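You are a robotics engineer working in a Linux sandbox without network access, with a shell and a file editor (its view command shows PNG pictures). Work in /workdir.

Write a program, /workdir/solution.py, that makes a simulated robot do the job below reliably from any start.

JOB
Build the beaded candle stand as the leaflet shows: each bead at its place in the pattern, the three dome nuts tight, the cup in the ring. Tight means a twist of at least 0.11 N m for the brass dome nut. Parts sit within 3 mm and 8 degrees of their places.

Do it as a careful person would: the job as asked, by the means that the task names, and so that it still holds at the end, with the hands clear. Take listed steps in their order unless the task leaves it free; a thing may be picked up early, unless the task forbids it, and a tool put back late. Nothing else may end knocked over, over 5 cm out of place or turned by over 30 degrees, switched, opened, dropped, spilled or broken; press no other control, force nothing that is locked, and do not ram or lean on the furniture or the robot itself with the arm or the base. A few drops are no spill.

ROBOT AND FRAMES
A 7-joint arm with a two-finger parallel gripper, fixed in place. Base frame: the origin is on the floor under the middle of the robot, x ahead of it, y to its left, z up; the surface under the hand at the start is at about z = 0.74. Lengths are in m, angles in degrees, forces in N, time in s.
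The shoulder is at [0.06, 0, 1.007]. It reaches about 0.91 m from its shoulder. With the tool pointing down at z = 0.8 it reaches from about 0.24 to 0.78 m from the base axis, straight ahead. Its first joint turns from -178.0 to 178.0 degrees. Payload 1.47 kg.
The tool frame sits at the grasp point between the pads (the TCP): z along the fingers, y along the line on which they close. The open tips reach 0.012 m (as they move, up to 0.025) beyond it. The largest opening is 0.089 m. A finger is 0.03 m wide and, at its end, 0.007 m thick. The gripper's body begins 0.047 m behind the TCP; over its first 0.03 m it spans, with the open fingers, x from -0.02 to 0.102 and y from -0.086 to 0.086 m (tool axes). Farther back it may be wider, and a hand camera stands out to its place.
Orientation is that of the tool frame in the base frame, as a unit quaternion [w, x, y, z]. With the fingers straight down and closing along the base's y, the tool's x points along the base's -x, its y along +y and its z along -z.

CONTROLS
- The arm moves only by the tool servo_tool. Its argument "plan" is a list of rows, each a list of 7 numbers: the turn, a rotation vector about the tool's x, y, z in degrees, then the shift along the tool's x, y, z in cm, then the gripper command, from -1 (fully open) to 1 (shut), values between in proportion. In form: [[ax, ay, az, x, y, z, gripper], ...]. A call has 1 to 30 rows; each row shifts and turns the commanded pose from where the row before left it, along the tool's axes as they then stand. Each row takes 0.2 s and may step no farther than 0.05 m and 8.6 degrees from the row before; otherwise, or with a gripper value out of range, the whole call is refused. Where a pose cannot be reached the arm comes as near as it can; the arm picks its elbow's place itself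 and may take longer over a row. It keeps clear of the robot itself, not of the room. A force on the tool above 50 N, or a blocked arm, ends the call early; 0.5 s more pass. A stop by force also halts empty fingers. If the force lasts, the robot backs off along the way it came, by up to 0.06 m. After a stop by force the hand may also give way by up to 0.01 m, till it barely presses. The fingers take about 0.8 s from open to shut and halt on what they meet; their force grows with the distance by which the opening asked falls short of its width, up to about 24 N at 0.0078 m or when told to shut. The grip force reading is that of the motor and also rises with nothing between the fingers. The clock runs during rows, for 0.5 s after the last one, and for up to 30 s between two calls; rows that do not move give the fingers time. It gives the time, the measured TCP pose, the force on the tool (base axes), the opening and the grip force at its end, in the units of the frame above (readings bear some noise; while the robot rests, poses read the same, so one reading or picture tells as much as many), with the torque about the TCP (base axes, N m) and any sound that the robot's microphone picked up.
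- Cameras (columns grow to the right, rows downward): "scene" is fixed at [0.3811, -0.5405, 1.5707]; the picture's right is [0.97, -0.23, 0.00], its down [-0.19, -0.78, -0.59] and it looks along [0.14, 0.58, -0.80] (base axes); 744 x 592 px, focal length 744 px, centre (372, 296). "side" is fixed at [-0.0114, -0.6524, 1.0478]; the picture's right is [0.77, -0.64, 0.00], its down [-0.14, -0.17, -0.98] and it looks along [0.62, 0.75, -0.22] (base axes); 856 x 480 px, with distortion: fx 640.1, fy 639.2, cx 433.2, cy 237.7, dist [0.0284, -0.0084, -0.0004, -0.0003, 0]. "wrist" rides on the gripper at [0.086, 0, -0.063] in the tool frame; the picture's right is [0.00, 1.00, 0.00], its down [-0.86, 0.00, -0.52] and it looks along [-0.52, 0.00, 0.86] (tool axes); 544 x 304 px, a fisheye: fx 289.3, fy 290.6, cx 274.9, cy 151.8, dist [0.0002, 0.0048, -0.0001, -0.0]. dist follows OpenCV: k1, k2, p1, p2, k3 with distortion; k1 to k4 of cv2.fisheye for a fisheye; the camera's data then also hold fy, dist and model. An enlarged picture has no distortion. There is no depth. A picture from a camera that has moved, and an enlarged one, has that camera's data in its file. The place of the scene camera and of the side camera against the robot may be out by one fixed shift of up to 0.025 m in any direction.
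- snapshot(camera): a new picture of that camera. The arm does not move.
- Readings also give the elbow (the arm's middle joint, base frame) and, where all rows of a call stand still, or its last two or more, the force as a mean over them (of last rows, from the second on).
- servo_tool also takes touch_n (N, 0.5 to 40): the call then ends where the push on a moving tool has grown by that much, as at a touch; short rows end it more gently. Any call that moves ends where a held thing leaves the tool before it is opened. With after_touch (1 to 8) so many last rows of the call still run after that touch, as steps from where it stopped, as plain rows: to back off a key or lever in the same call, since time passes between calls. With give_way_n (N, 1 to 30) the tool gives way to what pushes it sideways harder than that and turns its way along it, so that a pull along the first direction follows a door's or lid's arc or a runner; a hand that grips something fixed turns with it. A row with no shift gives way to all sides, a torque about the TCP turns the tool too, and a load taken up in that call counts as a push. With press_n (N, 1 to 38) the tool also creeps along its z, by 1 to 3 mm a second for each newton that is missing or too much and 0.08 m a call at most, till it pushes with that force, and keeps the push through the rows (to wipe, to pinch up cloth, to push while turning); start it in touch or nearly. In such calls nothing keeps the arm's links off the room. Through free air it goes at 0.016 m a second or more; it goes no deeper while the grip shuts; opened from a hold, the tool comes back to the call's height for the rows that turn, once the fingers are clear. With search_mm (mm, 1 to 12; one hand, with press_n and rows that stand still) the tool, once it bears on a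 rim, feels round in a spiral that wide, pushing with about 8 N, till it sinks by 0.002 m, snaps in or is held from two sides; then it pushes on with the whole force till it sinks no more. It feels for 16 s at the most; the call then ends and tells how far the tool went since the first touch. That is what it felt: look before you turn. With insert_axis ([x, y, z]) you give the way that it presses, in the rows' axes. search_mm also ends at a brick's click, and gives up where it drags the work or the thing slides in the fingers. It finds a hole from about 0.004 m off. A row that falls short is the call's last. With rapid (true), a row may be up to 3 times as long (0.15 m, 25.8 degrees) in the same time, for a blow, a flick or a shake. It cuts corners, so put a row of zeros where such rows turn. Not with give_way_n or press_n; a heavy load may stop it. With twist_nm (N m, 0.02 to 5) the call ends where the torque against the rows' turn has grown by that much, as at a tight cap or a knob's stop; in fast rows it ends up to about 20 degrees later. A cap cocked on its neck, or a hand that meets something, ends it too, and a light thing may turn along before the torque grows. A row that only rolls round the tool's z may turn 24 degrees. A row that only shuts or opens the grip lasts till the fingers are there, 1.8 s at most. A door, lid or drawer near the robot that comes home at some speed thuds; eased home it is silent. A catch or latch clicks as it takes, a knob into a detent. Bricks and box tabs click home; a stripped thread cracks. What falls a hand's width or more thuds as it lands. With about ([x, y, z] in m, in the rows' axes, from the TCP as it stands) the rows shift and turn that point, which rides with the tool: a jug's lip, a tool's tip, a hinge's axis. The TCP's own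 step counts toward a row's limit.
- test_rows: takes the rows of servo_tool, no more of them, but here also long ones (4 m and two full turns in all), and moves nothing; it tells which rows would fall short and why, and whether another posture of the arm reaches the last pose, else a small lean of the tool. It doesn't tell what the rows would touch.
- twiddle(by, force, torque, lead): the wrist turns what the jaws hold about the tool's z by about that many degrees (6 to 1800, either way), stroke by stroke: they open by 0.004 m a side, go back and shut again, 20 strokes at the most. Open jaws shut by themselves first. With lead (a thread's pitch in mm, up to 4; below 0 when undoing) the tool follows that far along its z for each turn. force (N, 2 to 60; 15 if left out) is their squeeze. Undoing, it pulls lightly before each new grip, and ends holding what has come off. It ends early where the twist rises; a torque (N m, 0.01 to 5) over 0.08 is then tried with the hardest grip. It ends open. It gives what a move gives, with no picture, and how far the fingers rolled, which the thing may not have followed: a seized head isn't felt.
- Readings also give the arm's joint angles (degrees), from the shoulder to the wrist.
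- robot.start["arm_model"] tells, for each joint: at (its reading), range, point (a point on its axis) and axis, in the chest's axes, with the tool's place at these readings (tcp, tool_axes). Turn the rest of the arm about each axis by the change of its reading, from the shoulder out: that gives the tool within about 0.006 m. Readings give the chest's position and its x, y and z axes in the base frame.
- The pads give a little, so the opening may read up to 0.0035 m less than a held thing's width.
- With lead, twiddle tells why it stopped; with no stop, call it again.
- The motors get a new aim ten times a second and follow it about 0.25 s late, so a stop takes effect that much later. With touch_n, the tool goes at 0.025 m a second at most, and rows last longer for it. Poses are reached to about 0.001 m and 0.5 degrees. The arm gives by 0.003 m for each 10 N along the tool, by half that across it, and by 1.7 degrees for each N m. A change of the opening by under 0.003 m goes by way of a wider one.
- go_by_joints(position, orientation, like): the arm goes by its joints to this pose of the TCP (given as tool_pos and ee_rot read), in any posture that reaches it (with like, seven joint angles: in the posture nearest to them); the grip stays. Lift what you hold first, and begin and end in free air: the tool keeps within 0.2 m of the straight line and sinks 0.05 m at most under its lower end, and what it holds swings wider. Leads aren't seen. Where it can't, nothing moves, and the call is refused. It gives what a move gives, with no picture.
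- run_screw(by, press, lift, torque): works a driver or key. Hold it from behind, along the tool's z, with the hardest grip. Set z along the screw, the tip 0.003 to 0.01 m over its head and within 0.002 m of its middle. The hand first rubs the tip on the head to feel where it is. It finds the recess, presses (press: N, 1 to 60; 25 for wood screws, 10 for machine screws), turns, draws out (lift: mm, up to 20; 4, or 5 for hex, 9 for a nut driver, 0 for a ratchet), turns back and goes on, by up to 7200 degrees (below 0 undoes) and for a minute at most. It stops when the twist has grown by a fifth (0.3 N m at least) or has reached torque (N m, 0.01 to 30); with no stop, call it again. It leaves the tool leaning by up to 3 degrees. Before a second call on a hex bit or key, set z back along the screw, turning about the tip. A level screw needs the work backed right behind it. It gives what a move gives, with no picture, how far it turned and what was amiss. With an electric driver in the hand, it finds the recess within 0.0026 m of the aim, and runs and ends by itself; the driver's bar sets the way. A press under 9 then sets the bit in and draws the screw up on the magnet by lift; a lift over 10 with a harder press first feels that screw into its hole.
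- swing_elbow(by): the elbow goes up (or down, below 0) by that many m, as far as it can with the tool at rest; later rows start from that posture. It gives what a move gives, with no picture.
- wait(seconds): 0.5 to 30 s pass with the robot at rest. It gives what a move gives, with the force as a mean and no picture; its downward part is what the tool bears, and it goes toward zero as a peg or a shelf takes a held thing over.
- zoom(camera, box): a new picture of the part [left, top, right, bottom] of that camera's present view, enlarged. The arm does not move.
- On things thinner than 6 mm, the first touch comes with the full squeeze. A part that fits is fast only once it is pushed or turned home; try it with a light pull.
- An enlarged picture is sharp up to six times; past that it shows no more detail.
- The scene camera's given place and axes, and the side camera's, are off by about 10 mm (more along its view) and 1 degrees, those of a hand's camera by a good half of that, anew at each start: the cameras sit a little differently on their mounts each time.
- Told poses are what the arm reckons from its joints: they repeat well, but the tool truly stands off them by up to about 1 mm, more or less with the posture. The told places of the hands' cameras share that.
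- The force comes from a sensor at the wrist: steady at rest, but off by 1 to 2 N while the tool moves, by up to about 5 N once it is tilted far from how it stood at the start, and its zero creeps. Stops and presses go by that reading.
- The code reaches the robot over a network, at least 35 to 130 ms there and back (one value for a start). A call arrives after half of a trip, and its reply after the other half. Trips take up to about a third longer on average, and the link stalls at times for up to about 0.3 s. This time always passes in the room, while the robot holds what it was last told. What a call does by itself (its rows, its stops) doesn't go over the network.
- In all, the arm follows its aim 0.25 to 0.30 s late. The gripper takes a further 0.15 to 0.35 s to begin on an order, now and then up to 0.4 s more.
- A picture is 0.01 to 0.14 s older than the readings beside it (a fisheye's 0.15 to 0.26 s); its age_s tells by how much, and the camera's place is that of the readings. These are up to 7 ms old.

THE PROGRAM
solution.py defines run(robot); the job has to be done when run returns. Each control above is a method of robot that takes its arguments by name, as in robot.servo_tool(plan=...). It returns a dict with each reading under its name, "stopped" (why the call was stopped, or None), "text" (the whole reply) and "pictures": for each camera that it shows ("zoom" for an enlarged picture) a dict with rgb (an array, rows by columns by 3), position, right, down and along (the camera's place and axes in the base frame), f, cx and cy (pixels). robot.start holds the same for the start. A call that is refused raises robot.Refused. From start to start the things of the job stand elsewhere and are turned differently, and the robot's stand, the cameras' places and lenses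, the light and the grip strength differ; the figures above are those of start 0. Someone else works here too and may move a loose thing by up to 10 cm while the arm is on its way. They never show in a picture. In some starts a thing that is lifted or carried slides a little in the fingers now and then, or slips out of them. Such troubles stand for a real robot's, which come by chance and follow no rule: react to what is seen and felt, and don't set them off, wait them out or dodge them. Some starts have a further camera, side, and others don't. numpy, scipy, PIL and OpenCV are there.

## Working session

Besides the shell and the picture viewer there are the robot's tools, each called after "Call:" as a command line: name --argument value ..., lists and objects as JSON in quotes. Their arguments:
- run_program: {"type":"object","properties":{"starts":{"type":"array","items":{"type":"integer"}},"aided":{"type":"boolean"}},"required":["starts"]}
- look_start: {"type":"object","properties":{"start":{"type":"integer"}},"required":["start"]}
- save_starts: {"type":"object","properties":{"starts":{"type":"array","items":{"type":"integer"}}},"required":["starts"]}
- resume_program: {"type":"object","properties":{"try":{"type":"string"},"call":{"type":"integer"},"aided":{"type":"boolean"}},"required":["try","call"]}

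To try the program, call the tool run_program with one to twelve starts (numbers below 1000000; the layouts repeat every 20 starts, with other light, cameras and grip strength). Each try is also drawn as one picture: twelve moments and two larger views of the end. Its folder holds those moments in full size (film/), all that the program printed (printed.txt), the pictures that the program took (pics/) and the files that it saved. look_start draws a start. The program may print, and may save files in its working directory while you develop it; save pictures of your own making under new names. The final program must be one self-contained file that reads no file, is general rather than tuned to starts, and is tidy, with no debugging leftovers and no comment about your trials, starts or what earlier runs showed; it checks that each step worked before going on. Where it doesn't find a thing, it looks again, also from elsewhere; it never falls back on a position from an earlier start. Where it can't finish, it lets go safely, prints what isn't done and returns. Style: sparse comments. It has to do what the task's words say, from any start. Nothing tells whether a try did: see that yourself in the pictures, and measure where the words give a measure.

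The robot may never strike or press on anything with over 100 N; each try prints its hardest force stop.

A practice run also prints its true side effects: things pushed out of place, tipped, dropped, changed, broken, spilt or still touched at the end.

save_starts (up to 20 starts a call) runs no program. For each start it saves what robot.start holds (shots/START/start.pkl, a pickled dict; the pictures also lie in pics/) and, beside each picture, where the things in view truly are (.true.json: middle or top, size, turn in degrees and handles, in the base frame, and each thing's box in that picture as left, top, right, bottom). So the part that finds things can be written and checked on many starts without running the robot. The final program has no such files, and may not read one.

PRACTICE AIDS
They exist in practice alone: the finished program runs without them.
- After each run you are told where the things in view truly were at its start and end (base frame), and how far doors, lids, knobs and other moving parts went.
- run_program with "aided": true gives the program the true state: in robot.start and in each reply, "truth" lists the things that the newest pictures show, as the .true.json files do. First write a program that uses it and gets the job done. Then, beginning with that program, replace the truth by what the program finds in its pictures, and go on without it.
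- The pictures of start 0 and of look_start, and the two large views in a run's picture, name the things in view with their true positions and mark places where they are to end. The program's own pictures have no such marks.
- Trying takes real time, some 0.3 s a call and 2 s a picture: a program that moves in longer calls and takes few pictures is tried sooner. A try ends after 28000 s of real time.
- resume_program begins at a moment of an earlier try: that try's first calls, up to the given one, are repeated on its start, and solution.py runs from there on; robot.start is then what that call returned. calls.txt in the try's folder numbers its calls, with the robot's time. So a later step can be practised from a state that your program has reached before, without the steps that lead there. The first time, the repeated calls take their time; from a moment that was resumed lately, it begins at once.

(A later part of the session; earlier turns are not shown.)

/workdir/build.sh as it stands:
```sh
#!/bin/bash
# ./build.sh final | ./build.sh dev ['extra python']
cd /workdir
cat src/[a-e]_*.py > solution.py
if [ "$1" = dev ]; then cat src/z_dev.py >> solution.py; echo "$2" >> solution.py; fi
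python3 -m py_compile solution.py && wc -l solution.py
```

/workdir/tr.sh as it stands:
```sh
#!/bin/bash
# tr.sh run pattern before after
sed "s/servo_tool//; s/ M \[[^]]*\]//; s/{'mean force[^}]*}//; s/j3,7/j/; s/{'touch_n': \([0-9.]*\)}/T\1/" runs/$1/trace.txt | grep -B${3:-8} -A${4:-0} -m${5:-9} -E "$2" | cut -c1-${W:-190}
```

```bash
cd /workdir && W=150 ./tr.sh 014_start24 "^## .*left the tool" 9 3; echo; W=150 ./tr.sh 012_start22 "^## .*left the tool" 9 3; grep -h TEXT runs/01[24]_start*/trace.txt | cut -c1-50 | sort | uniq -c | head; grep -h -i -o "sound.*" runs/01[24]_start*/trace.txt | cut -c1-80| sort | uniq -c; grep -l "no ring part" runs/*/trace.txt; grep -n "== step" runs/014_start24/trace.txt | head -8;  grep -n "== step" runs/012_start22/trace.txt | head -8
```

```text
149  3 T4.0 t 208.3 [0.3828, 0.1767, 0.767] phi -90.2 tilt 0.2 F [-0.6, -0.3, 0.8] gap 0.0324 0.1 j 10.1 119.8  
150  1  t 209.6 [0.3827, 0.1767, 0.7671] phi -90.2 tilt 0.2 F [-0.6, 0.0, 0.9] gap 0.0228 28.3 j 10.1 119.8  
151  3  t 210.8 [0.3827, 0.1767, 0.8221] phi -90.0 tilt 0.2 F [-0.4, 0.3, 0.7] gap 0.0228 27.7 j 10.6 117.2  
152  5  t 212.6 [0.3827, 0.1765, 0.9305] phi -90.0 tilt -0.1 F [-0.5, 0.5, 0.3] gap 0.0228 27.4 j 7.5 116.7  
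153  13  t 214.8 [0.4864, 0.0442, 0.9296] phi -42.8 tilt 0.2 F [-1.1, -0.4, 1.2] gap 0.0 20.9 j -9.5 49.4 stopped in row 9: the held thing left the to
   TEXT 001, 1.0071]
chest axes: [[1.0, -0.0001, 0.0001], [0.0001, 1.0, 0.0001], [-0.0001, -0.0001, 1.0]]
heard: thud
stopped in row 9: the held thing left the tool; the commanded pose is now the measured one
## yellow bead on the front left rod: the arm did not get there (stopped in row 9: the held thing left the tool; the commanded pose is now the measure
154  9  t 217.2 [0.5957, -0.0882, 0.9303] phi -42.8 tilt 0.1 F [-0.4, 0.4, 0.8] gap 0.0 20.5 j -16.2 29.9  
   find_fitted (pic155, yellow, [ 0.5815 -0.0751  0.786 ] lean 0.0 to 0 yaw 0.0) -> None [0.01 0.15 0.  ]
156  9  t 219.7 [0.6071, -0.1395, 0.9504] phi -90.2 tilt 0.2 F [-0.8, 0.1, 0.6] gap 0.0 20.9 j -23.3 70.0  

80  10  t 97.0 [0.6318, 0.2349, 0.9308] phi 70.0 tilt 0.2 F [0.3, 0.1, 0.5] gap 0.0496 0.0 j -8.8 -50.4  
81  5  t 98.7 [0.6319, 0.2353, 0.8303] phi 70.0 tilt 0.2 F [0.0, -0.2, 0.2] gap 0.0496 0.0 j -7.4 -50.7  
   find_part (pic82, brown, [0.6318 0.2355 0.757 ]) -> [0.6315 0.2346 0.7575] lean 0.0 to 11 yaw 4.5 [0.83 0.99 0.  ]
83  4  t 100.4 [0.6311, 0.2345, 0.83] phi 89.8 tilt -0.2 F [0.2, 0.0, 0.2] gap 0.0316 0.0 j -3.2 -69.1  
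84  3 T4.0 t 103.5 [0.631, 0.2349, 0.7745] phi 89.8 tilt -0.2 F [0.1, -0.1, 0.5] gap 0.0316 0.1 j -4.4 -70.0  
85  1  t 104.9 [0.631, 0.2348, 0.7746] phi 89.8 tilt -0.2 F [0.1, -0.1, 0.5] gap 0.0228 27.4 j -4.4 -70.0  
86  3  t 106.1 [0.6315, 0.2341, 0.8302] phi 89.8 tilt -0.2 F [-0.1, -0.1, 0.2] gap 0.0228 28.1 j -4.3 -69.5  
87  4  t 107.6 [0.6315, 0.2342, 0.9296] phi 90.3 tilt -0.1 F [0.2, 0.1, 0.0] gap 0.0 22.9 j -3.8 -69.3  {'heard': 'thud'}
88  12  t 108.4 [0.6314, 0.2344, 0.9297] phi 90.2 tilt -0.1 F [0.6, -0.1, 0.9] gap 0.0 22.5 j -3.7 -69.1 stopped in row 1: the held thing left the too
## brown bead on the front left rod: the arm was stopped (stopped in row 1: the held thing left the tool; the commanded pose is now the measured one)
89  8  t 110.6 [0.5813, 0.0951, 0.9298] phi 90.2 tilt -0.2 F [0.0, -0.1, 0.4] gap 0.0 22.2 j -6.7 -81.2  
   find_fitted (pic90, brown, [0.5807 0.0752 0.768 ] lean 0.0 to 0 yaw 0.3) -> None [0.   0.19 0.  ]
91  5  t 112.4 [0.6073, 0.0505, 0.9504] phi 90.2 tilt -0.2 F [0.0, -0.2, 0.1] gap 0.0 23.2 j -8.3 -86.7  
      1    TEXT 001, 1.0071]
      1    TEXT clock: 1111.5
      1    TEXT clock: 1171.8
      1    TEXT clock: 1205.3
      1    TEXT clock: 693.0
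      1    TEXT clock: 752.4
      1    TEXT clock: 796.0
      1    TEXT clock: 885.4
      1    TEXT clock: 945.6
      1    TEXT clock: 980.7
runs/012_start22/trace.txt
1:== step 0 finding the stand call 1
15:== step 1 finding the parts call 14
52:== step 2 brown bead on the front right rod call 56
71:== step 3 brown bead on the front left rod call 73
96:== step 4 brown bead on the back rod call 96
129:== step 5 blue bead on the front right rod call 127
148:== step 6 yellow bead on the front left rod call 144
218:== step 7 red bead on the back rod call 208
1:== step 0 finding the stand call 1
19:== step 1 finding the parts call 20
61:== step 2 brown bead on the front right rod call 62
80:== step 3 brown bead on the front left rod call 79
195:== step 4 brown bead on the back rod call 187
383:== step 5 blue bead on the front right rod call 371
403:== step 6 yellow bead on the front left rod call 389
428:== step 7 red bead on the back rod call 412
```

```bash
cd /workdir && grep -h -A12 "TEXT clock: 693" runs/01[24]_start*/trace.txt | cut -c1-200; grep -h -o "'heard[^}]*" runs/01[24]_start*/trace.txt | sort | uniq -c; ./build.sh dev
```

```text
   TEXT clock: 693.0
tool_pos: [0.5807, -0.1152, 0.8852]
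ee_rot: [-0.002, -0.168, 0.986, 0.001]
ft_force: [0.2, 0.1, -0.6]
mean force: [0.03, 0.16, -0.55]
ft_torque: [-0.04, 0.02, 0.0]
finger_gap: 0.0315
finger_force: 0.0
joint angles: [118.6, -27.8, -124.2, 108.0, -26.9, 58.6, 166.6]
elbow: [0.176, -0.1221, 1.252]
chest position: [0.0001, 0.0001, 1.007]
chest axes: [[1.0, 0.0, 0.0], [0.0, 1.0, 0.0], [0.0, 0.0, 1.0]]
fingers rolled: 1060.0
      3 'heard': 'thud'
      1 'heard': 'thud', 'stopped in row 9': 'the held thing left the tool; the commanded pose is now the measured one'
1562 solution.py
```

Call:
run_program --starts '[22,26,28,30,32,33,34,35,36,37,39,40]'

```text
start 22: the program ran to its end; ended at 1126 s after 449 calls; force stops 0; side effects: none; picture: runs/018_start22/film.png
truly, at the start (base frame, m): brown wooden bead middle [0.74, 0.178, 0.757], turned -90.0 degrees; brown wooden bead middle [0.514, 0.26, 0.757], turned 28.0 degrees; brown wooden bead middle [0.632, 0.235, 0.757], turned -90.0 degrees; red round bead middle [0.578, 0.178, 0.757], turned -90.0 degrees; yellow round bead middle [0.344, 0.248, 0.749], turned -55.0 degrees; blue round bead middle [0.578, 0.292, 0.757], turned -90.0 degrees; blue round bead middle [0.58, 0.375, 0.749], turned -22.0 degrees; red round bead middle [0.748, 0.242, 0.757], turned -81.0 degrees; yellow round bead middle [0.445, 0.237, 0.749], turned -112.0 degrees; yellow round bead middle [0.578, 0.235, 0.757], turned -90.0 degrees; blue round bead middle [0.626, 0.402, 0.749], turned -161.0 degrees; red round bead middle [0.686, 0.178, 0.757], turned -90.0 degrees; white faceted bead middle [0.632, 0.178, 0.757], turned -90.0 degrees; white faceted bead middle [0.686, 0.235, 0.757], turned -90.0 degrees; white faceted bead middle [0.634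, 0.276, 0.757], turned -64.0 degrees; wooden top ring middle [0.692, -0.17, 0.762], turned -90.0 degrees
truly, at the end (base frame, m): brown wooden bead middle [0.659, 0.03, 0.768], turned 107.0 degrees; brown wooden bead middle [0.581, -0.015, 0.768], turned 46.0 degrees; brown wooden bead middle [0.581, 0.075, 0.768], turned 180.0 degrees; red round bead middle [0.659, 0.03, 0.786], turned -145.0 degrees; yellow round bead middle [0.581, 0.075, 0.786], turned -59.0 degrees; blue round bead middle [0.581, -0.015, 0.786], turned 1.0 degrees; blue round bead middle [0.659, 0.03, 0.804], turned -22.0 degrees; red round bead middle [0.581, -0.016, 0.822], turned 108.0 degrees; yellow round bead middle [0.581, -0.015, 0.804], turned -112.0 degrees; yellow round bead middle [0.659, 0.029, 0.822], turned -89.0 degrees; blue round bead middle [0.581, 0.075, 0.822], turned -143.0 degrees; red round bead middle [0.581, 0.075, 0.804], turned -31.0 degrees; white faceted bead middle [0.581, -0.016, 0.84], turned -161.0 degrees; white faceted bead middle [0.659, 0.03, 0.84], turned -89.0 degrees; white faceted bead middle [0.58, 0.075, 0.84], turned -66.0 degrees; wooden top ring middle [0.607, 0.029, 0.853], turned -90.0 degrees
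The stand is built.

start 26: the program ran to its end; ended at 1340 s after 641 calls; force stops 0; side effects: none; picture: runs/018_start26/film.png
truly, at the start (base frame, m): brown wooden bead middle [0.729, 0.244, 0.757], turned 42.0 degrees; brown wooden bead middle [0.475, 0.276, 0.749], turned 169.0 degrees; brown wooden bead middle [0.623, 0.322, 0.757], turned 37.0 degrees; red round bead middle [0.588, 0.215, 0.757], turned -31.0 degrees; yellow round bead middle [0.45, 0.369, 0.749], turned 69.0 degrees; blue round bead middle [0.578, 0.342, 0.757], turned -90.0 degrees; blue round bead middle [0.714, 0.431, 0.749], turned 43.0 degrees; red round bead middle [0.74, 0.285, 0.757], turned -90.0 degrees; yellow round bead middle [0.431, 0.068, 0.749], turned -110.0 degrees; yellow round bead middle [0.578, 0.285, 0.757], turned -90.0 degrees; blue round bead middle [0.761, 0.352, 0.757], turned -122.0 degrees; red round bead middle [0.674, 0.235, 0.757], turned 13.0 degrees; white faceted bead middle [0.632, 0.228, 0.757], turned -90.0 degrees; white faceted bead middle [0.686, 0.285, 0.757], turned -90.0 degrees; white faceted bead middle [0.625, 0.445, 0.749], turned 107.0 degrees; wooden top ring middle [0.692, -0.12, 0.762], turned -90.0 degrees
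truly, at the end (base frame, m): brown wooden bead middle [0.66, 0.079, 0.768], turned 34.0 degrees; brown wooden bead middle [0.581, 0.036, 0.768], turned 171.0 degrees; brown wooden bead middle [0.583, 0.126, 0.768], turned 33.0 degrees; red round bead middle [0.659, 0.08, 0.786], turned -111.0 degrees; yellow round bead middle [0.581, 0.036, 0.804], turned 69.0 degrees; blue round bead middle [0.581, 0.036, 0.786], turned 1.0 degrees; blue round bead middle [0.582, 0.126, 0.822], turned 162.0 degrees; red round bead middle [0.581, 0.035, 0.822], turned 100.0 degrees; yellow round bead middle [0.583, 0.126, 0.786], turned -108.0 degrees; yellow round bead middle [0.66, 0.079, 0.822], turned 27.0 degrees; blue round bead middle [0.66, 0.079, 0.804], turned -132.0 degrees; red round bead middle [0.583, 0.126, 0.804], turned -11.0 degrees; white faceted bead middle [0.581, 0.035, 0.84], turned -29.0 degrees; white faceted bead middle [0.582, 0.126, 0.84], turned -97.0 degrees; white faceted bead middle [0.66, 0.079, 0.84], turned -163.0 degrees; wooden top ring middle [0.608, 0.08, 0.853], turned -91.0 degrees
yellow bead on the back rod: the part has shifted in the fingers
The stand is built.

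start 28: the program ran to its end; ended at 1233 s after 535 calls; force stops 0; side effects: none; picture: runs/018_start28/film.png
truly, at the start (base frame, m): brown wooden bead middle [0.74, 0.178, 0.757], turned -90.0 degrees; brown wooden bead middle [0.405, 0.173, 0.749], turned 71.0 degrees; brown wooden bead middle [0.632, 0.235, 0.757], turned -90.0 degrees; red round bead middle [0.578, 0.178, 0.757], turned -90.0 degrees; yellow round bead middle [0.309, 0.141, 0.749], turned -133.0 degrees; blue round bead middle [0.486, 0.363, 0.749], turned -136.0 degrees; blue round bead middle [0.71, 0.379, 0.749], turned -27.0 degrees; red round bead middle [0.74, 0.235, 0.757], turned -90.0 degrees; yellow round bead middle [0.524, 0.178, 0.757], turned -90.0 degrees; yellow round bead middle [0.578, 0.235, 0.757], turned -90.0 degrees; blue round bead middle [0.715, 0.271, 0.757], turned -87.0 degrees; red round bead middle [0.691, 0.188, 0.757], turned -173.0 degrees; white faceted bead middle [0.64, 0.189, 0.757], turned 110.0 degrees; white faceted bead middle [0.686, 0.235, 0.757], turned -90.0 degrees; white faceted bead middle [0.632, 0.292, 0.757], turned -90.0 degrees; wooden top ring middle [0.692, -0.17, 0.762], turned -90.0 degrees
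truly, at the end (base frame, m): brown wooden bead middle [0.658, 0.029, 0.768], turned 105.0 degrees; brown wooden bead middle [0.58, -0.016, 0.768], turned 104.0 degrees; brown wooden bead middle [0.581, 0.074, 0.768], turned -40.0 degrees; red round bead middle [0.658, 0.03, 0.786], turned -140.0 degrees; yellow round bead middle [0.658, 0.029, 0.822], turned -42.0 degrees; blue round bead middle [0.58, -0.016, 0.786], turned -107.0 degrees; blue round bead middle [0.58, 0.075, 0.822], turned 74.0 degrees; red round bead middle [0.58, -0.016, 0.822], turned 39.0 degrees; yellow round bead middle [0.581, 0.074, 0.786], turned -90.0 degrees; yellow round bead middle [0.581, -0.016, 0.804], turned -150.0 degrees; blue round bead middle [0.658, 0.029, 0.804], turned 3.0 degrees; red round bead middle [0.58, 0.074, 0.804], turned -113.0 degrees; white faceted bead middle [0.58, -0.016, 0.84], turned 50.0 degrees; white faceted bead middle [0.658, 0.029, 0.84], turned -90.0 degrees; white faceted bead middle [0.58, 0.074, 0.84], turned 0.0 degrees; wooden top ring middle [0.606, 0.029, 0.853], turned -90.0 degrees
The stand is built.

start 30: the program ran to its end; ended at 1244 s after 508 calls; force stops 0; side effects: none; picture: runs/018_start30/film.png
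truly, at the start (base frame, m): brown wooden bead middle [0.756, 0.128, 0.757], turned 165.0 degrees; brown wooden bead middle [0.4, 0.149, 0.749], turned -129.0 degrees; brown wooden bead middle [0.632, 0.185, 0.757], turned -90.0 degrees; red round bead middle [0.578, 0.102, 0.757], turned 179.0 degrees; yellow round bead middle [0.511, 0.325, 0.749], turned -81.0 degrees; blue round bead middle [0.543, 0.306, 0.751], turned 6.0 degrees; blue round bead middle [0.686, 0.242, 0.757], turned -90.0 degrees; red round bead middle [0.74, 0.185, 0.757], turned -90.0 degrees; yellow round bead middle [0.524, 0.128, 0.757], turned -90.0 degrees; yellow round bead middle [0.601, 0.226, 0.757], turned 34.0 degrees; blue round bead middle [0.776, 0.338, 0.749], turned -123.0 degrees; red round bead middle [0.678, 0.109, 0.757], turned 96.0 degrees; white faceted bead middle [0.632, 0.128, 0.757], turned -90.0 degrees; white faceted bead middle [0.686, 0.185, 0.757], turned -90.0 degrees; white faceted bead middle [0.714, 0.323, 0.749], turned 46.0 degrees; wooden top ring middle [0.692, -0.22, 0.762], turned -90.0 degrees
truly, at the end (base frame, m): brown wooden bead middle [0.659, -0.021, 0.768], turned -12.0 degrees; brown wooden bead middle [0.58, -0.065, 0.768], turned -20.0 degrees; brown wooden bead middle [0.58, 0.024, 0.768], turned -73.0 degrees; red round bead middle [0.658, -0.02, 0.786], turned 89.0 degrees; yellow round bead middle [0.659, -0.02, 0.822], turned -80.0 degrees; blue round bead middle [0.58, -0.066, 0.786], turned -4.0 degrees; blue round bead middle [0.659, -0.02, 0.804], turned 1.0 degrees; red round bead middle [0.581, -0.066, 0.822], turned 100.0 degrees; yellow round bead middle [0.581, 0.025, 0.786], turned -90.0 degrees; yellow round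 bead middle [0.581, -0.066, 0.804], turned 34.0 degrees; blue round bead middle [0.58, 0.024, 0.822], turned -44.0 degrees; red round bead middle [0.58, 0.024, 0.804], turned 8.0 degrees; white faceted bead middle [0.581, -0.066, 0.84], turned -161.0 degrees; white faceted bead middle [0.58, 0.024, 0.84], turned -90.0 degrees; white faceted bead middle [0.659, -0.021, 0.84], turned 147.0 degrees; wooden top ring middle [0.607, -0.021, 0.853], turned -90.0 degrees
The stand is built.

start 32: the program ran to its end; ended at 1206 s after 519 calls; force stops 0; side effects: none; picture: runs/018_start32/film.png
truly, at the start (base frame, m): brown wooden bead middle [0.74, 0.078, 0.757], turned -90.0 degrees; brown wooden bead middle [0.44, 0.038, 0.749], turned 47.0 degrees; brown wooden bead middle [0.617, 0.144, 0.757], turned 0.0 degrees; red round bead middle [0.578, 0.078, 0.757], turned -90.0 degrees; yellow round bead middle [0.346, 0.075, 0.749], turned -18.0 degrees; blue round bead middle [0.548, 0.189, 0.757], turned 2.0 degrees; blue round bead middle [0.686, 0.192, 0.757], turned -90.0 degrees; red round bead middle [0.762, 0.128, 0.757], turned 113.0 degrees; yellow round bead middle [0.524, 0.078, 0.757], turned -90.0 degrees; yellow round bead middle [0.562, 0.144, 0.757], turned 84.0 degrees; blue round bead middle [0.74, 0.192, 0.757], turned -90.0 degrees; red round bead middle [0.686, 0.078, 0.757], turned -90.0 degrees; white faceted bead middle [0.644, 0.057, 0.757], turned 46.0 degrees; white faceted bead middle [0.686, 0.135, 0.757], turned -90.0 degrees; white faceted bead middle [0.57, 0.304, 0.749], turned 158.0 degrees; wooden top ring middle [0.692, -0.27, 0.762], turned -90.0 degrees
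truly, at the end (base frame, m): brown wooden bead middle [0.658, -0.069, 0.768], turned 161.0 degrees; brown wooden bead middle [0.582, -0.115, 0.768], turned 145.0 degrees; brown wooden bead middle [0.58, -0.025, 0.768], turned -2.0 degrees; red round bead middle [0.658, -0.069, 0.786], turned -164.0 degrees; yellow round bead middle [0.58, -0.026, 0.786], turned -15.0 degrees; blue round bead middle [0.582, -0.116, 0.786], turned 94.0 degrees; blue round bead middle [0.658, -0.069, 0.804], turned 2.0 degrees; red round bead middle [0.582, -0.115, 0.822], turned 125.0 degrees; yellow round bead middle [0.581, -0.115, 0.804], turned -98.0 degrees; yellow round bead middle [0.658, -0.069, 0.822], turned 84.0 degrees; blue round bead middle [0.58, -0.025, 0.822], turned 2.0 degrees; red round bead middle [0.58, -0.026, 0.804], turned -28.0 degrees; white faceted bead middle [0.581, -0.115, 0.84], turned -43.0 degrees; white faceted bead middle [0.579, -0.025, 0.84], turned -88.0 degrees; white faceted bead middle [0.658, -0.069, 0.84], turned 161.0 degrees; wooden top ring middle [0.606, -0.07, 0.853], turned -88.0 degrees
red bead on the front left rod: the part has shifted in the fingers
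cup: the arm did not get there (stopped in row 3: the held thing left the tool; the commanded pose is now the measured one)
The stand is built.

start 33: the program ran to its end; ended at 1212 s after 533 calls; force stops 1, the hardest at 50 N; side effects: none; picture: runs/018_start33/film.png
truly, at the start (base frame, m): brown wooden bead middle [0.74, 0.028, 0.757], turned -90.0 degrees; brown wooden bead middle [0.524, 0.085, 0.757], turned -90.0 degrees; brown wooden bead middle [0.622, 0.11, 0.757], turned 11.0 degrees; red round bead middle [0.584, 0.023, 0.757], turned -104.0 degrees; yellow round bead middle [0.45, 0.151, 0.749], turned -86.0 degrees; blue round bead middle [0.569, 0.249, 0.749], turned 32.0 degrees; blue round bead middle [0.73, 0.24, 0.749], turned 59.0 degrees; red round bead middle [0.74, 0.085, 0.757], turned -90.0 degrees; yellow round bead middle [0.535, 0.026, 0.757], turned -1.0 degrees; yellow round bead middle [0.578, 0.085, 0.757], turned -90.0 degrees; blue round bead middle [0.74, 0.142, 0.757], turned -90.0 degrees; red round bead middle [0.686, 0.028, 0.757], turned -90.0 degrees; white faceted bead middle [0.632, 0.028, 0.757], turned -90.0 degrees; white faceted bead middle [0.686, 0.085, 0.757], turned -90.0 degrees; white faceted bead middle [0.636, 0.247, 0.749], turned 107.0 degrees; wooden top ring middle [0.683, -0.333, 0.762], turned -88.0 degrees
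truly, at the end (base frame, m): brown wooden bead middle [0.582, -0.076, 0.768], turned 0.0 degrees; brown wooden bead middle [0.659, -0.123, 0.768], turned 22.0 degrees; brown wooden bead middle [0.58, -0.166, 0.768], turned 15.0 degrees; red round bead middle [0.659, -0.122, 0.786], turned -102.0 degrees; yellow round bead middle [0.582, -0.076, 0.786], turned -84.0 degrees; blue round bead middle [0.659, -0.123, 0.804], turned 32.0 degrees; blue round bead middle [0.581, -0.076, 0.822], turned 164.0 degrees; red round bead middle [0.58, -0.166, 0.822], turned 108.0 degrees; yellow round bead middle [0.581, -0.166, 0.804], turned -80.0 degrees; yellow round bead middle [0.659, -0.123, 0.822], turned -91.0 degrees; blue round bead middle [0.58, -0.167, 0.786], turned -1.0 degrees; red round bead middle [0.582, -0.076, 0.804], turned 179.0 degrees; white faceted bead middle [0.58, -0.166, 0.84], turned -162.0 degrees; white faceted bead middle [0.581, -0.076, 0.84], turned -92.0 degrees; white faceted bead middle [0.659, -0.122, 0.84], turned 105.0 degrees; wooden top ring middle [0.606, -0.122, 0.853], turned -91.0 degrees
dome nut on the back rod: the arm did not get there (stopped in row 8: the force on the tool passed its limit at 50 N (the readings are from after the stop); the commanded pose is now the measured one)
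The stand is built.

start 34: the program ran to its end; ended at 1249 s after 538 calls; force stops 0; side effects: none; picture: runs/018_start34/film.png
truly, at the start (base frame, m): brown wooden bead middle [0.761, 0.055, 0.758], turned -111.0 degrees; brown wooden bead middle [0.42, 0.121, 0.749], turned -174.0 degrees; brown wooden bead middle [0.665, 0.129, 0.757], turned 137.0 degrees; red round bead middle [0.588, 0.092, 0.757], turned 121.0 degrees; yellow round bead middle [0.449, 0.277, 0.749], turned 4.0 degrees; blue round bead middle [0.578, 0.192, 0.757], turned -90.0 degrees; blue round bead middle [0.669, 0.276, 0.749], turned -147.0 degrees; red round bead middle [0.74, 0.135, 0.757], turned -90.0 degrees; yellow round bead middle [0.537, 0.082, 0.757], turned -75.0 degrees; yellow round bead middle [0.578, 0.135, 0.757], turned -90.0 degrees; blue round bead middle [0.751, 0.201, 0.757], turned 32.0 degrees; red round bead middle [0.686, 0.078, 0.757], turned -90.0 degrees; white faceted bead middle [0.632, 0.078, 0.757], turned -90.0 degrees; white faceted bead middle [0.691, 0.175, 0.757], turned 41.0 degrees; white faceted bead middle [0.721, 0.262, 0.749], turned -1.0 degrees; wooden top ring middle [0.685, -0.281, 0.762], turned -89.0 degrees
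truly, at the end (base frame, m): brown wooden bead middle [0.66, -0.07, 0.768], turned 104.0 degrees; brown wooden bead middle [0.583, -0.116, 0.768], turned 112.0 degrees; brown wooden bead middle [0.581, -0.026, 0.768], turned 119.0 degrees; red round bead middle [0.659, -0.069, 0.786], turned 174.0 degrees; yellow round bead middle [0.659, -0.07, 0.822], turned 5.0 degrees; blue round bead middle [0.583, -0.116, 0.786], turned 4.0 degrees; blue round bead middle [0.58, -0.026, 0.822], turned -148.0 degrees; red round bead middle [0.583, -0.116, 0.822], turned 101.0 degrees; yellow round bead middle [0.581, -0.026, 0.786], turned -77.0 degrees; yellow round bead middle [0.583, -0.116, 0.804], turned -88.0 degrees; blue round bead middle [0.66, -0.07, 0.804], turned 22.0 degrees; red round bead middle [0.58, -0.026, 0.804], turned -148.0 degrees; white faceted bead middle [0.583, -0.116, 0.84], turned -19.0 degrees; white faceted bead middle [0.66, -0.07, 0.84], turned 39.0 degrees; white faceted bead middle [0.58, -0.026, 0.84], turned 78.0 degrees; wooden top ring middle [0.608, -0.071, 0.853], turned -88.0 degrees
The stand is built.

start 35: the program ran to its end; ended at 1223 s after 524 calls; force stops 0; side effects: none; picture: runs/018_start35/film.png
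truly, at the start (base frame, m): brown wooden bead middle [0.74, 0.128, 0.757], turned -90.0 degrees; brown wooden bead middle [0.537, 0.173, 0.757], turned 84.0 degrees; brown wooden bead middle [0.632, 0.185, 0.757], turned -90.0 degrees; red round bead middle [0.587, 0.143, 0.757], turned -47.0 degrees; yellow round bead middle [0.426, 0.227, 0.749], turned -153.0 degrees; blue round bead middle [0.53, 0.358, 0.749], turned -109.0 degrees; blue round bead middle [0.657, 0.226, 0.757], turned 112.0 degrees; red round bead middle [0.755, 0.184, 0.757], turned -155.0 degrees; yellow round bead middle [0.434, 0.127, 0.749], turned -90.0 degrees; yellow round bead middle [0.578, 0.185, 0.757], turned -90.0 degrees; blue round bead middle [0.732, 0.328, 0.749], turned 95.0 degrees; red round bead middle [0.699, 0.141, 0.757], turned -28.0 degrees; white faceted bead middle [0.632, 0.128, 0.757], turned -90.0 degrees; white faceted bead middle [0.686, 0.185, 0.757], turned -90.0 degrees; white faceted bead middle [0.615, 0.352, 0.749], turned -43.0 degrees; wooden top ring middle [0.693, -0.229, 0.762], turned -90.0 degrees
truly, at the end (base frame, m): brown wooden bead middle [0.658, -0.02, 0.768], turned 106.0 degrees; brown wooden bead middle [0.582, -0.065, 0.768], turned 73.0 degrees; brown wooden bead middle [0.581, 0.025, 0.768], turned -134.0 degrees; red round bead middle [0.659, -0.02, 0.786], turned 7.0 degrees; yellow round bead middle [0.581, -0.065, 0.804], turned -152.0 degrees; blue round bead middle [0.659, -0.019, 0.804], turned -108.0 degrees; blue round bead middle [0.582, -0.065, 0.786], turned 111.0 degrees; red round bead middle [0.581, -0.065, 0.822], turned 88.0 degrees; yellow round bead middle [0.581, 0.024, 0.786], turned -87.0 degrees;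 yellow round bead middle [0.659, -0.019, 0.822], turned -90.0 degrees; blue round bead middle [0.58, 0.025, 0.822], turned -165.0 degrees; red round bead middle [0.58, 0.025, 0.804], turned 22.0 degrees; white faceted bead middle [0.581, -0.065, 0.84], turned -164.0 degrees; white faceted bead middle [0.58, 0.025, 0.84], turned -90.0 degrees; white faceted bead middle [0.659, -0.019, 0.84], turned -42.0 degrees; wooden top ring middle [0.606, -0.02, 0.853], turned -90.0 degrees
red bead on the front right rod: the arm did not get there (stopped in row 1: the held thing left the tool; the commanded pose is now the measured one)
The stand is built.

start 36: the program ran to its end; ended at 1192 s after 482 calls; force stops 0; side effects: none; picture: runs/018_start36/film.png
truly, at the start (base frame, m): brown wooden bead middle [0.79, 0.128, 0.757], turned -90.0 degrees; brown wooden bead middle [0.492, 0.169, 0.749], turned -127.0 degrees; brown wooden bead middle [0.682, 0.185, 0.757], turned -90.0 degrees; red round bead middle [0.628, 0.128, 0.757], turned -90.0 degrees; yellow round bead middle [0.419, 0.183, 0.749], turned 118.0 degrees; blue round bead middle [0.579, 0.247, 0.757], turned -179.0 degrees; blue round bead middle [0.736, 0.242, 0.757], turned -90.0 degrees; red round bead middle [0.78, 0.188, 0.757], turned 178.0 degrees; yellow round bead middle [0.475, 0.07, 0.749], turned -113.0 degrees; yellow round bead middle [0.622, 0.193, 0.757], turned -104.0 degrees; blue round bead middle [0.778, 0.316, 0.749], turned 14.0 degrees; red round bead middle [0.736, 0.128, 0.757], turned -90.0 degrees; white faceted bead middle [0.682, 0.128, 0.757], turned -90.0 degrees; white faceted bead middle [0.736, 0.185, 0.757], turned -90.0 degrees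; white faceted bead middle [0.682, 0.242, 0.757], turned -90.0 degrees; wooden top ring middle [0.742, -0.22, 0.762], turned -90.0 degrees
truly, at the end (base frame, m): brown wooden bead middle [0.708, -0.018, 0.768], turned 108.0 degrees; brown wooden bead middle [0.63, -0.066, 0.768], turned 145.0 degrees; brown wooden bead middle [0.629, 0.025, 0.768], turned -33.0 degrees; red round bead middle [0.707, -0.019, 0.786], turned -159.0 degrees; yellow round bead middle [0.629, 0.025, 0.786], turned -176.0 degrees; blue round bead middle [0.631, -0.065, 0.786], turned -90.0 degrees; blue round bead middle [0.708, -0.018, 0.804], turned 3.0 degrees; red round bead middle [0.631, -0.065, 0.822], turned 179.0 degrees; yellow round bead middle [0.631, -0.065, 0.804], turned -113.0 degrees; yellow round bead middle [0.708, -0.018, 0.822], turned -172.0 degrees; blue round bead middle [0.629, 0.025, 0.822], turned 95.0 degrees; red round bead middle [0.629, 0.025, 0.804], turned 37.0 degrees; white faceted bead middle [0.631, -0.066, 0.84], turned -159.0 degrees; white faceted bead middle [0.708, -0.018, 0.84], turned -142.0 degrees; white faceted bead middle [0.628, 0.024, 0.84], turned 62.0 degrees; wooden top ring middle [0.655, -0.02, 0.853], turned -89.0 degrees
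The stand is built.

start 37: the program ran to its end; ended at 1507 s after 760 calls; force stops 0; side effects: none; picture: runs/018_start37/film.png
truly, at the start (base frame, m): brown wooden bead middle [0.74, 0.128, 0.757], turned -90.0 degrees; brown wooden bead middle [0.427, 0.179, 0.749], turned 146.0 degrees; brown wooden bead middle [0.632, 0.185, 0.757], turned -90.0 degrees; red round bead middle [0.578, 0.128, 0.757], turned -90.0 degrees; yellow round bead middle [0.58, 0.333, 0.749], turned -114.0 degrees; blue round bead middle [0.578, 0.242, 0.757], turned -90.0 degrees; blue round bead middle [0.673, 0.34, 0.749], turned -176.0 degrees; red round bead middle [0.746, 0.201, 0.757], turned 4.0 degrees; yellow round bead middle [0.531, 0.141, 0.757], turned 47.0 degrees; yellow round bead middle [0.592, 0.176, 0.757], turned 42.0 degrees; blue round bead middle [0.801, 0.329, 0.749], turned -138.0 degrees; red round bead middle [0.675, 0.13, 0.757], turned -149.0 degrees; white faceted bead middle [0.626, 0.102, 0.757], turned -165.0 degrees; white faceted bead middle [0.686, 0.185, 0.757], turned -90.0 degrees; white faceted bead middle [0.645, 0.262, 0.757], turned 26.0 degrees; wooden top ring middle [0.692, -0.22, 0.762], turned -90.0 degrees
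truly, at the end (base frame, m): brown wooden bead middle [0.657, -0.021, 0.768], turned 103.0 degrees; brown wooden bead middle [0.579, -0.064, 0.768], turned -119.0 degrees; brown wooden bead middle [0.58, 0.025, 0.768], turned -31.0 degrees; red round bead middle [0.658, -0.02, 0.786], turned -39.0 degrees; yellow round bead middle [0.658, -0.02, 0.822], turned -25.0 degrees; blue round bead middle [0.58, 0.026, 0.822], turned 172.0 degrees; blue round bead middle [0.579, -0.065, 0.786], turned -171.0 degrees; red round bead middle [0.579, -0.064, 0.822], turned -161.0 degrees; yellow round bead middle [0.58, 0.026, 0.786], turned 122.0 degrees; yellow round bead middle [0.579, -0.064, 0.804], turned 42.0 degrees; blue round bead middle [0.658, -0.02, 0.804], turned -60.0 degrees; red round bead middle [0.58, 0.026, 0.804], turned 151.0 degrees; white faceted bead middle [0.579, -0.064, 0.84], turned 109.0 degrees; white faceted bead middle [0.658, -0.02, 0.84], turned -32.0 degrees; white faceted bead middle [0.581, 0.026, 0.84], turned 53.0 degrees; wooden top ring middle [0.606, -0.019, 0.853], turned -91.0 degrees
blue bead on the front right rod: the arm did not get there (stopped in row 7: the held thing left the tool; the commanded pose is now the measured one)
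blue bead on the front right rod: the arm did not get there (stopped in row 7: the held thing left the tool; the commanded pose is now the measured one)
red bead on the back rod: the part has shifted in the fingers
dome nut on the front left rod: the arm did not get there (stopped in row 2: the held thing left the tool; the commanded pose is now the measured one)
The stand is built.

start 39: the program ran to its end; ended at 1207 s after 507 calls; force stops 0; side effects: none; picture: runs/018_start39/film.png
truly, at the start (base frame, m): brown wooden bead middle [0.761, 0.133, 0.757], turned -124.0 degrees; brown wooden bead middle [0.332, 0.041, 0.749], turned -116.0 degrees; brown wooden bead middle [0.632, 0.185, 0.757], turned -90.0 degrees; red round bead middle [0.578, 0.141, 0.757], turned 82.0 degrees; yellow round bead middle [0.539, 0.298, 0.749], turned 129.0 degrees; blue round bead middle [0.578, 0.242, 0.757], turned -90.0 degrees; blue round bead middle [0.656, 0.268, 0.757], turned -7.0 degrees; red round bead middle [0.752, 0.211, 0.757], turned -171.0 degrees; yellow round bead middle [0.532, 0.111, 0.757], turned -123.0 degrees; yellow round bead middle [0.578, 0.185, 0.757], turned -90.0 degrees; blue round bead middle [0.727, 0.256, 0.757], turned -90.0 degrees; red round bead middle [0.686, 0.128, 0.757], turned -90.0 degrees; white faceted bead middle [0.632, 0.128, 0.757], turned -90.0 degrees; white faceted bead middle [0.686, 0.185, 0.757], turned -90.0 degrees; white faceted bead middle [0.606, 0.355, 0.749], turned -79.0 degrees; wooden top ring middle [0.692, -0.22, 0.762], turned -90.0 degrees
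truly, at the end (base frame, m): brown wooden bead middle [0.66, -0.021, 0.768], turned -125.0 degrees; brown wooden bead middle [0.582, -0.066, 0.768], turned -93.0 degrees; brown wooden bead middle [0.582, 0.024, 0.768], turned -86.0 degrees; red round bead middle [0.659, -0.02, 0.786], turned 14.0 degrees; yellow round bead middle [0.582, -0.065, 0.804], turned 156.0 degrees; blue round bead middle [0.582, -0.065, 0.786], turned -60.0 degrees; blue round bead middle [0.66, -0.021, 0.804], turned -9.0 degrees; red round bead middle [0.582, -0.066, 0.822], turned -51.0 degrees; yellow round bead middle [0.582, 0.025, 0.786], turned -36.0 degrees; yellow round bead middle [0.659, -0.021, 0.822], turned -130.0 degrees; blue round bead middle [0.582, 0.024, 0.822], turned -12.0 degrees; red round bead middle [0.583, 0.024, 0.804], turned 161.0 degrees; white faceted bead middle [0.582, -0.066, 0.84], turned 140.0 degrees; white faceted bead middle [0.582, 0.024, 0.84], turned -31.0 degrees; white faceted bead middle [0.66, -0.021, 0.84], turned -79.0 degrees; wooden top ring middle [0.608, -0.021, 0.853], turned -90.0 degrees
The stand is built.

start 40: the program ran to its end; ended at 1302 s after 552 calls; force stops 0; side effects: none; picture: runs/018_start40/film.png
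truly, at the start (base frame, m): brown wooden bead middle [0.79, 0.128, 0.757], turned -90.0 degrees; brown wooden bead middle [0.49, 0.112, 0.749], turned -55.0 degrees; brown wooden bead middle [0.682, 0.17, 0.757], turned -179.0 degrees; red round bead middle [0.632, 0.102, 0.757], turned 127.0 degrees; yellow round bead middle [0.434, 0.11, 0.749], turned -55.0 degrees; blue round bead middle [0.648, 0.361, 0.749], turned -157.0 degrees; blue round bead middle [0.719, 0.309, 0.749], turned 128.0 degrees; red round bead middle [0.79, 0.185, 0.757], turned -90.0 degrees; yellow round bead middle [0.574, 0.154, 0.757], turned 91.0 degrees; yellow round bead middle [0.627, 0.212, 0.757], turned 79.0 degrees; blue round bead middle [0.777, 0.259, 0.757], turned -179.0 degrees; red round bead middle [0.739, 0.102, 0.757], turned 67.0 degrees; white faceted bead middle [0.682, 0.128, 0.757], turned -90.0 degrees; white faceted bead middle [0.736, 0.185, 0.757], turned -90.0 degrees; white faceted bead middle [0.672, 0.27, 0.757], turned -170.0 degrees; wooden top ring middle [0.742, -0.22, 0.762], turned -90.0 degrees
truly, at the end (base frame, m): brown wooden bead middle [0.709, -0.019, 0.768], turned -145.0 degrees; brown wooden bead middle [0.631, -0.065, 0.768], turned 149.0 degrees; brown wooden bead middle [0.631, 0.025, 0.768], turned -100.0 degrees; red round bead middle [0.709, -0.02, 0.786], turned 32.0 degrees; yellow round bead middle [0.631, 0.025, 0.786], turned 9.0 degrees; blue round bead middle [0.709, -0.02, 0.804], turned -157.0 degrees; blue round bead middle [0.631, -0.065, 0.786], turned 155.0 degrees; red round bead middle [0.63, -0.065, 0.822], turned -147.0 degrees; yellow round bead middle [0.63, -0.065, 0.804], turned 33.0 degrees; yellow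 round bead middle [0.709, -0.02, 0.822], turned 79.0 degrees; blue round bead middle [0.631, 0.026, 0.822], turned 81.0 degrees; red round bead middle [0.631, 0.025, 0.804], turned -22.0 degrees; white faceted bead middle [0.63, -0.064, 0.84], turned -70.0 degrees; white faceted bead middle [0.709, -0.019, 0.84], turned -89.0 degrees; white faceted bead middle [0.631, 0.026, 0.84], turned -169.0 degrees; wooden top ring middle [0.657, -0.02, 0.853], turned -90.0 degrees
The stand is built.
```

```bash
cd /workdir; cp -r src src_018; W=210 ./tr.sh 018_start33 "^## dome" 14 22
```

```text
464  11  t 967.7 [0.45, 0.1004, 1.0895] phi 89.9 tilt -0.2 F [-0.1, -0.5, 0.2] gap 0.0887 0.1 j 8.3 -77.5  
466  8  t 970.4 [0.4507, -0.1301, 1.0903] phi 89.9 tilt -0.2 F [-0.4, -0.4, 0.1] gap 0.0887 0.1 j -11.4 -106.0  
   find_part (pic468, cup, [ 0.5741 -0.3034  0.765 ]) -> [ 0.5738 -0.305   0.7612] lean 0.2 to 157 yaw 3.0 [0.75 0.59]
   find_part (pic469, nut, [ 0.5192 -0.3018  0.757 ]) -> [ 0.5221 -0.3154  0.7396] lean 0.0 to 101 yaw -3.0 [0.74]
   find_part (pic469, white, [ 0.537  -0.2969  0.757 ]) -> None [0.68 0.   0.   0.   0.  ]
   find_part (pic470, white, [ 0.598  -0.2243  0.749 ]) -> None [0.43 0.   0.   0.   0.  ]
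   find_part (pic471, white, [ 0.6796 -0.1538  0.749 ]) -> None [0.48 0.   0.   0.   0.  ]
   find_part (pic472, white, [ 0.723  -0.2193  0.749 ]) -> None [0.46 0.   0.   0.   0.  ]
473  8  t 974.5 [0.4499, -0.3597, 1.0898] phi 89.9 tilt -0.2 F [-0.2, -0.3, 0.2] gap 0.0887 0.0 j -27.1 -136.4  
   find_part (pic475, green, [ 0.5755 -0.3925  0.757 ]) -> [ 0.5788 -0.3957  0.7452] lean 0.3 to 145 yaw 3.8 [0.96 0.91 0.  ]
476  27  t 981.1 [0.4499, -0.0992, 1.0896] phi -90.0 tilt -0.3 F [-0.1, -0.4, 0.1] gap 0.0887 0.0 j -3.9 76.9  
   find_part (pic478, white, [ 0.6808 -0.0923  0.749 ]) -> None [0.52 0.   0.   0.   0.  ]
479  8  t 984.1 [0.4499, 0.1296, 1.0902] phi -90.0 tilt 0.1 F [-0.2, -0.5, 0.1] gap 0.0887 0.0 j 15.3 105.1  
481  8  t 986.6 [0.4503, 0.3459, 1.0899] phi -90.0 tilt 0.5 F [-0.2, -2.5, 1.1] gap 0.0887 0.1 j 30.8 134.9 stopped in row 8: the force on the tool passed its limit at 50 N (the readings are from after the stop
## dome nut on the back rod: the arm did not get there (stopped in row 8: the force on the tool passed its limit at 50 N (the readings are from after the stop); the commanded pose is now the measured one)
482  16  t 990.4 [0.6039, -0.1427, 0.9549] phi -90.0 tilt -0.6 F [0.0, -0.3, -0.2] gap 0.0887 0.0 j 2.5 76.3  
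   find_stand  -> [ 0.6051 -0.1208  0.74  ] lean 0.0 to 72 yaw -0.6 [0.54 0.   0.   0.   0.86]
484  4  t 992.1 [0.6562, -0.1427, 0.9323] phi -90.0 tilt -0.6 F [-0.2, -0.2, -0.1] gap 0.0887 0.0 j 2.4 77.7  
   find_fitted (pic485, nut, [ 0.6571 -0.1212  0.8685] lean 0.0 to 72 yaw -0.6) -> None [0.07]
486  4  t 993.6 [0.605, -0.1413, 0.9517] phi -90.0 tilt -0.4 F [-0.4, -0.3, 0.4] gap 0.0887 0.1 j 2.0 76.2  
   find_stand  -> [ 0.6053 -0.1209  0.74  ] lean 0.0 to 65 yaw -0.7 [0.53 0.   0.   0.   0.88]
488  11  t 996.7 [0.6403, -0.1317, 0.9308] phi -150.0 tilt -0.1 F [-0.2, -0.4, 0.0] gap 0.0887 0.1 j -3.5 136.3  
   find_fitted (pic489, nut, [ 0.6573 -0.1215  0.8685] lean 0.0 to 65 yaw -0.7) -> None [0.]
490  19  t 1001.2 [0.6747, -0.1316, 0.9309] phi -30.3 tilt -0.2 F [-0.3, -0.5, 0.1] gap 0.0887 0.0 j 13.5 22.7  
   find_fitted (pic491, nut, [ 0.6573 -0.1215  0.8685] lean 0.0 to 65 yaw -0.7) -> None [0.]
492  11  t 1004.1 [0.6742, -0.1116, 0.9301] phi 29.8 tilt 0.1 F [0.3, -0.5, 0.1] gap 0.0887 0.0 j 25.5 -31.5  
   find_fitted (pic493, nut, [ 0.6573 -0.1215  0.8685] lean 0.0 to 65 yaw -0.7) -> None [0.]
494  7  t 1006.3 [0.5195, -0.3041, 0.9308] phi 0.3 tilt -0.1 F [-0.1, 0.0, 0.4] gap 0.05 0.1 j 15.7 -30.3  {'stops so far': '1, the hardest at 50 N'}
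495  5  t 1007.9 [0.5196, -0.3044, 0.8298] phi -0.1 tilt 0.2 F [0.1, -0.4, 0.2] gap 0.05 0.0 j 16.4 -27.1  
   find_part (pic496, nut, [ 0.5194 -0.3042  0.757 ]) -> [ 0.5174 -0.3035  0.7571] lean 0.0 to 126 yaw -17.7 [0.64]
   find_part (pic496, cup, [ 0.5603 -0.3002  0.765 ]) -> [ 0.5713 -0.3016  0.7651] lean 0.0 to -132 yaw 1.8 [0.94 0.73]
497  2  t 1009.3 [0.5174, -0.3043, 0.83] phi -0.1 tilt 0.1 F [-0.1, -0.4, 0.0] gap 0.03 0.0 j 16.4 -27.2  {'stops so far': '1, the hardest at 50 N'}
498  3 T4.0 t 1012.3 [0.5168, -0.3036, 0.7753] phi -0.1 tilt 0.2 F [-0.2, -0.6, 0.2] gap 0.03 0.0 j 14.6 -25.9  {'stops so far': '1, the hardest at 50 N'}
499  1  t 1013.5 [0.5167, -0.3036, 0.7753] phi -0.1 tilt 0.2 F [-0.3, -0.5, 0.2] gap 0.0208 28.2 j 14.6 -25.9  
500  3  t 1014.8 [0.5171, -0.3035, 0.8306] phi -0.1 tilt -0.0 F [0.2, -0.8, -0.2] gap 0.0208 27.6 j 15.7 -27.5  {'stops so far': '1, the hardest at 50 N'}
501  4  t 1016.2 [0.5169, -0.3033, 0.9293] phi -0.1 tilt 0.1 F [-0.1, -0.6, -0.5] gap 0.0208 27.7 j 16.4 -29.7  {'stops so far': '1, the hardest at 50 N'}
502  10  t 1018.8 [0.6562, -0.122, 0.9298] phi -0.7 tilt 0.1 F [-0.1, -0.9, 0.1] gap 0.0208 27.5 j 22.5 -3.7  {'stops so far': '1, the hardest at 50 N'}
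```

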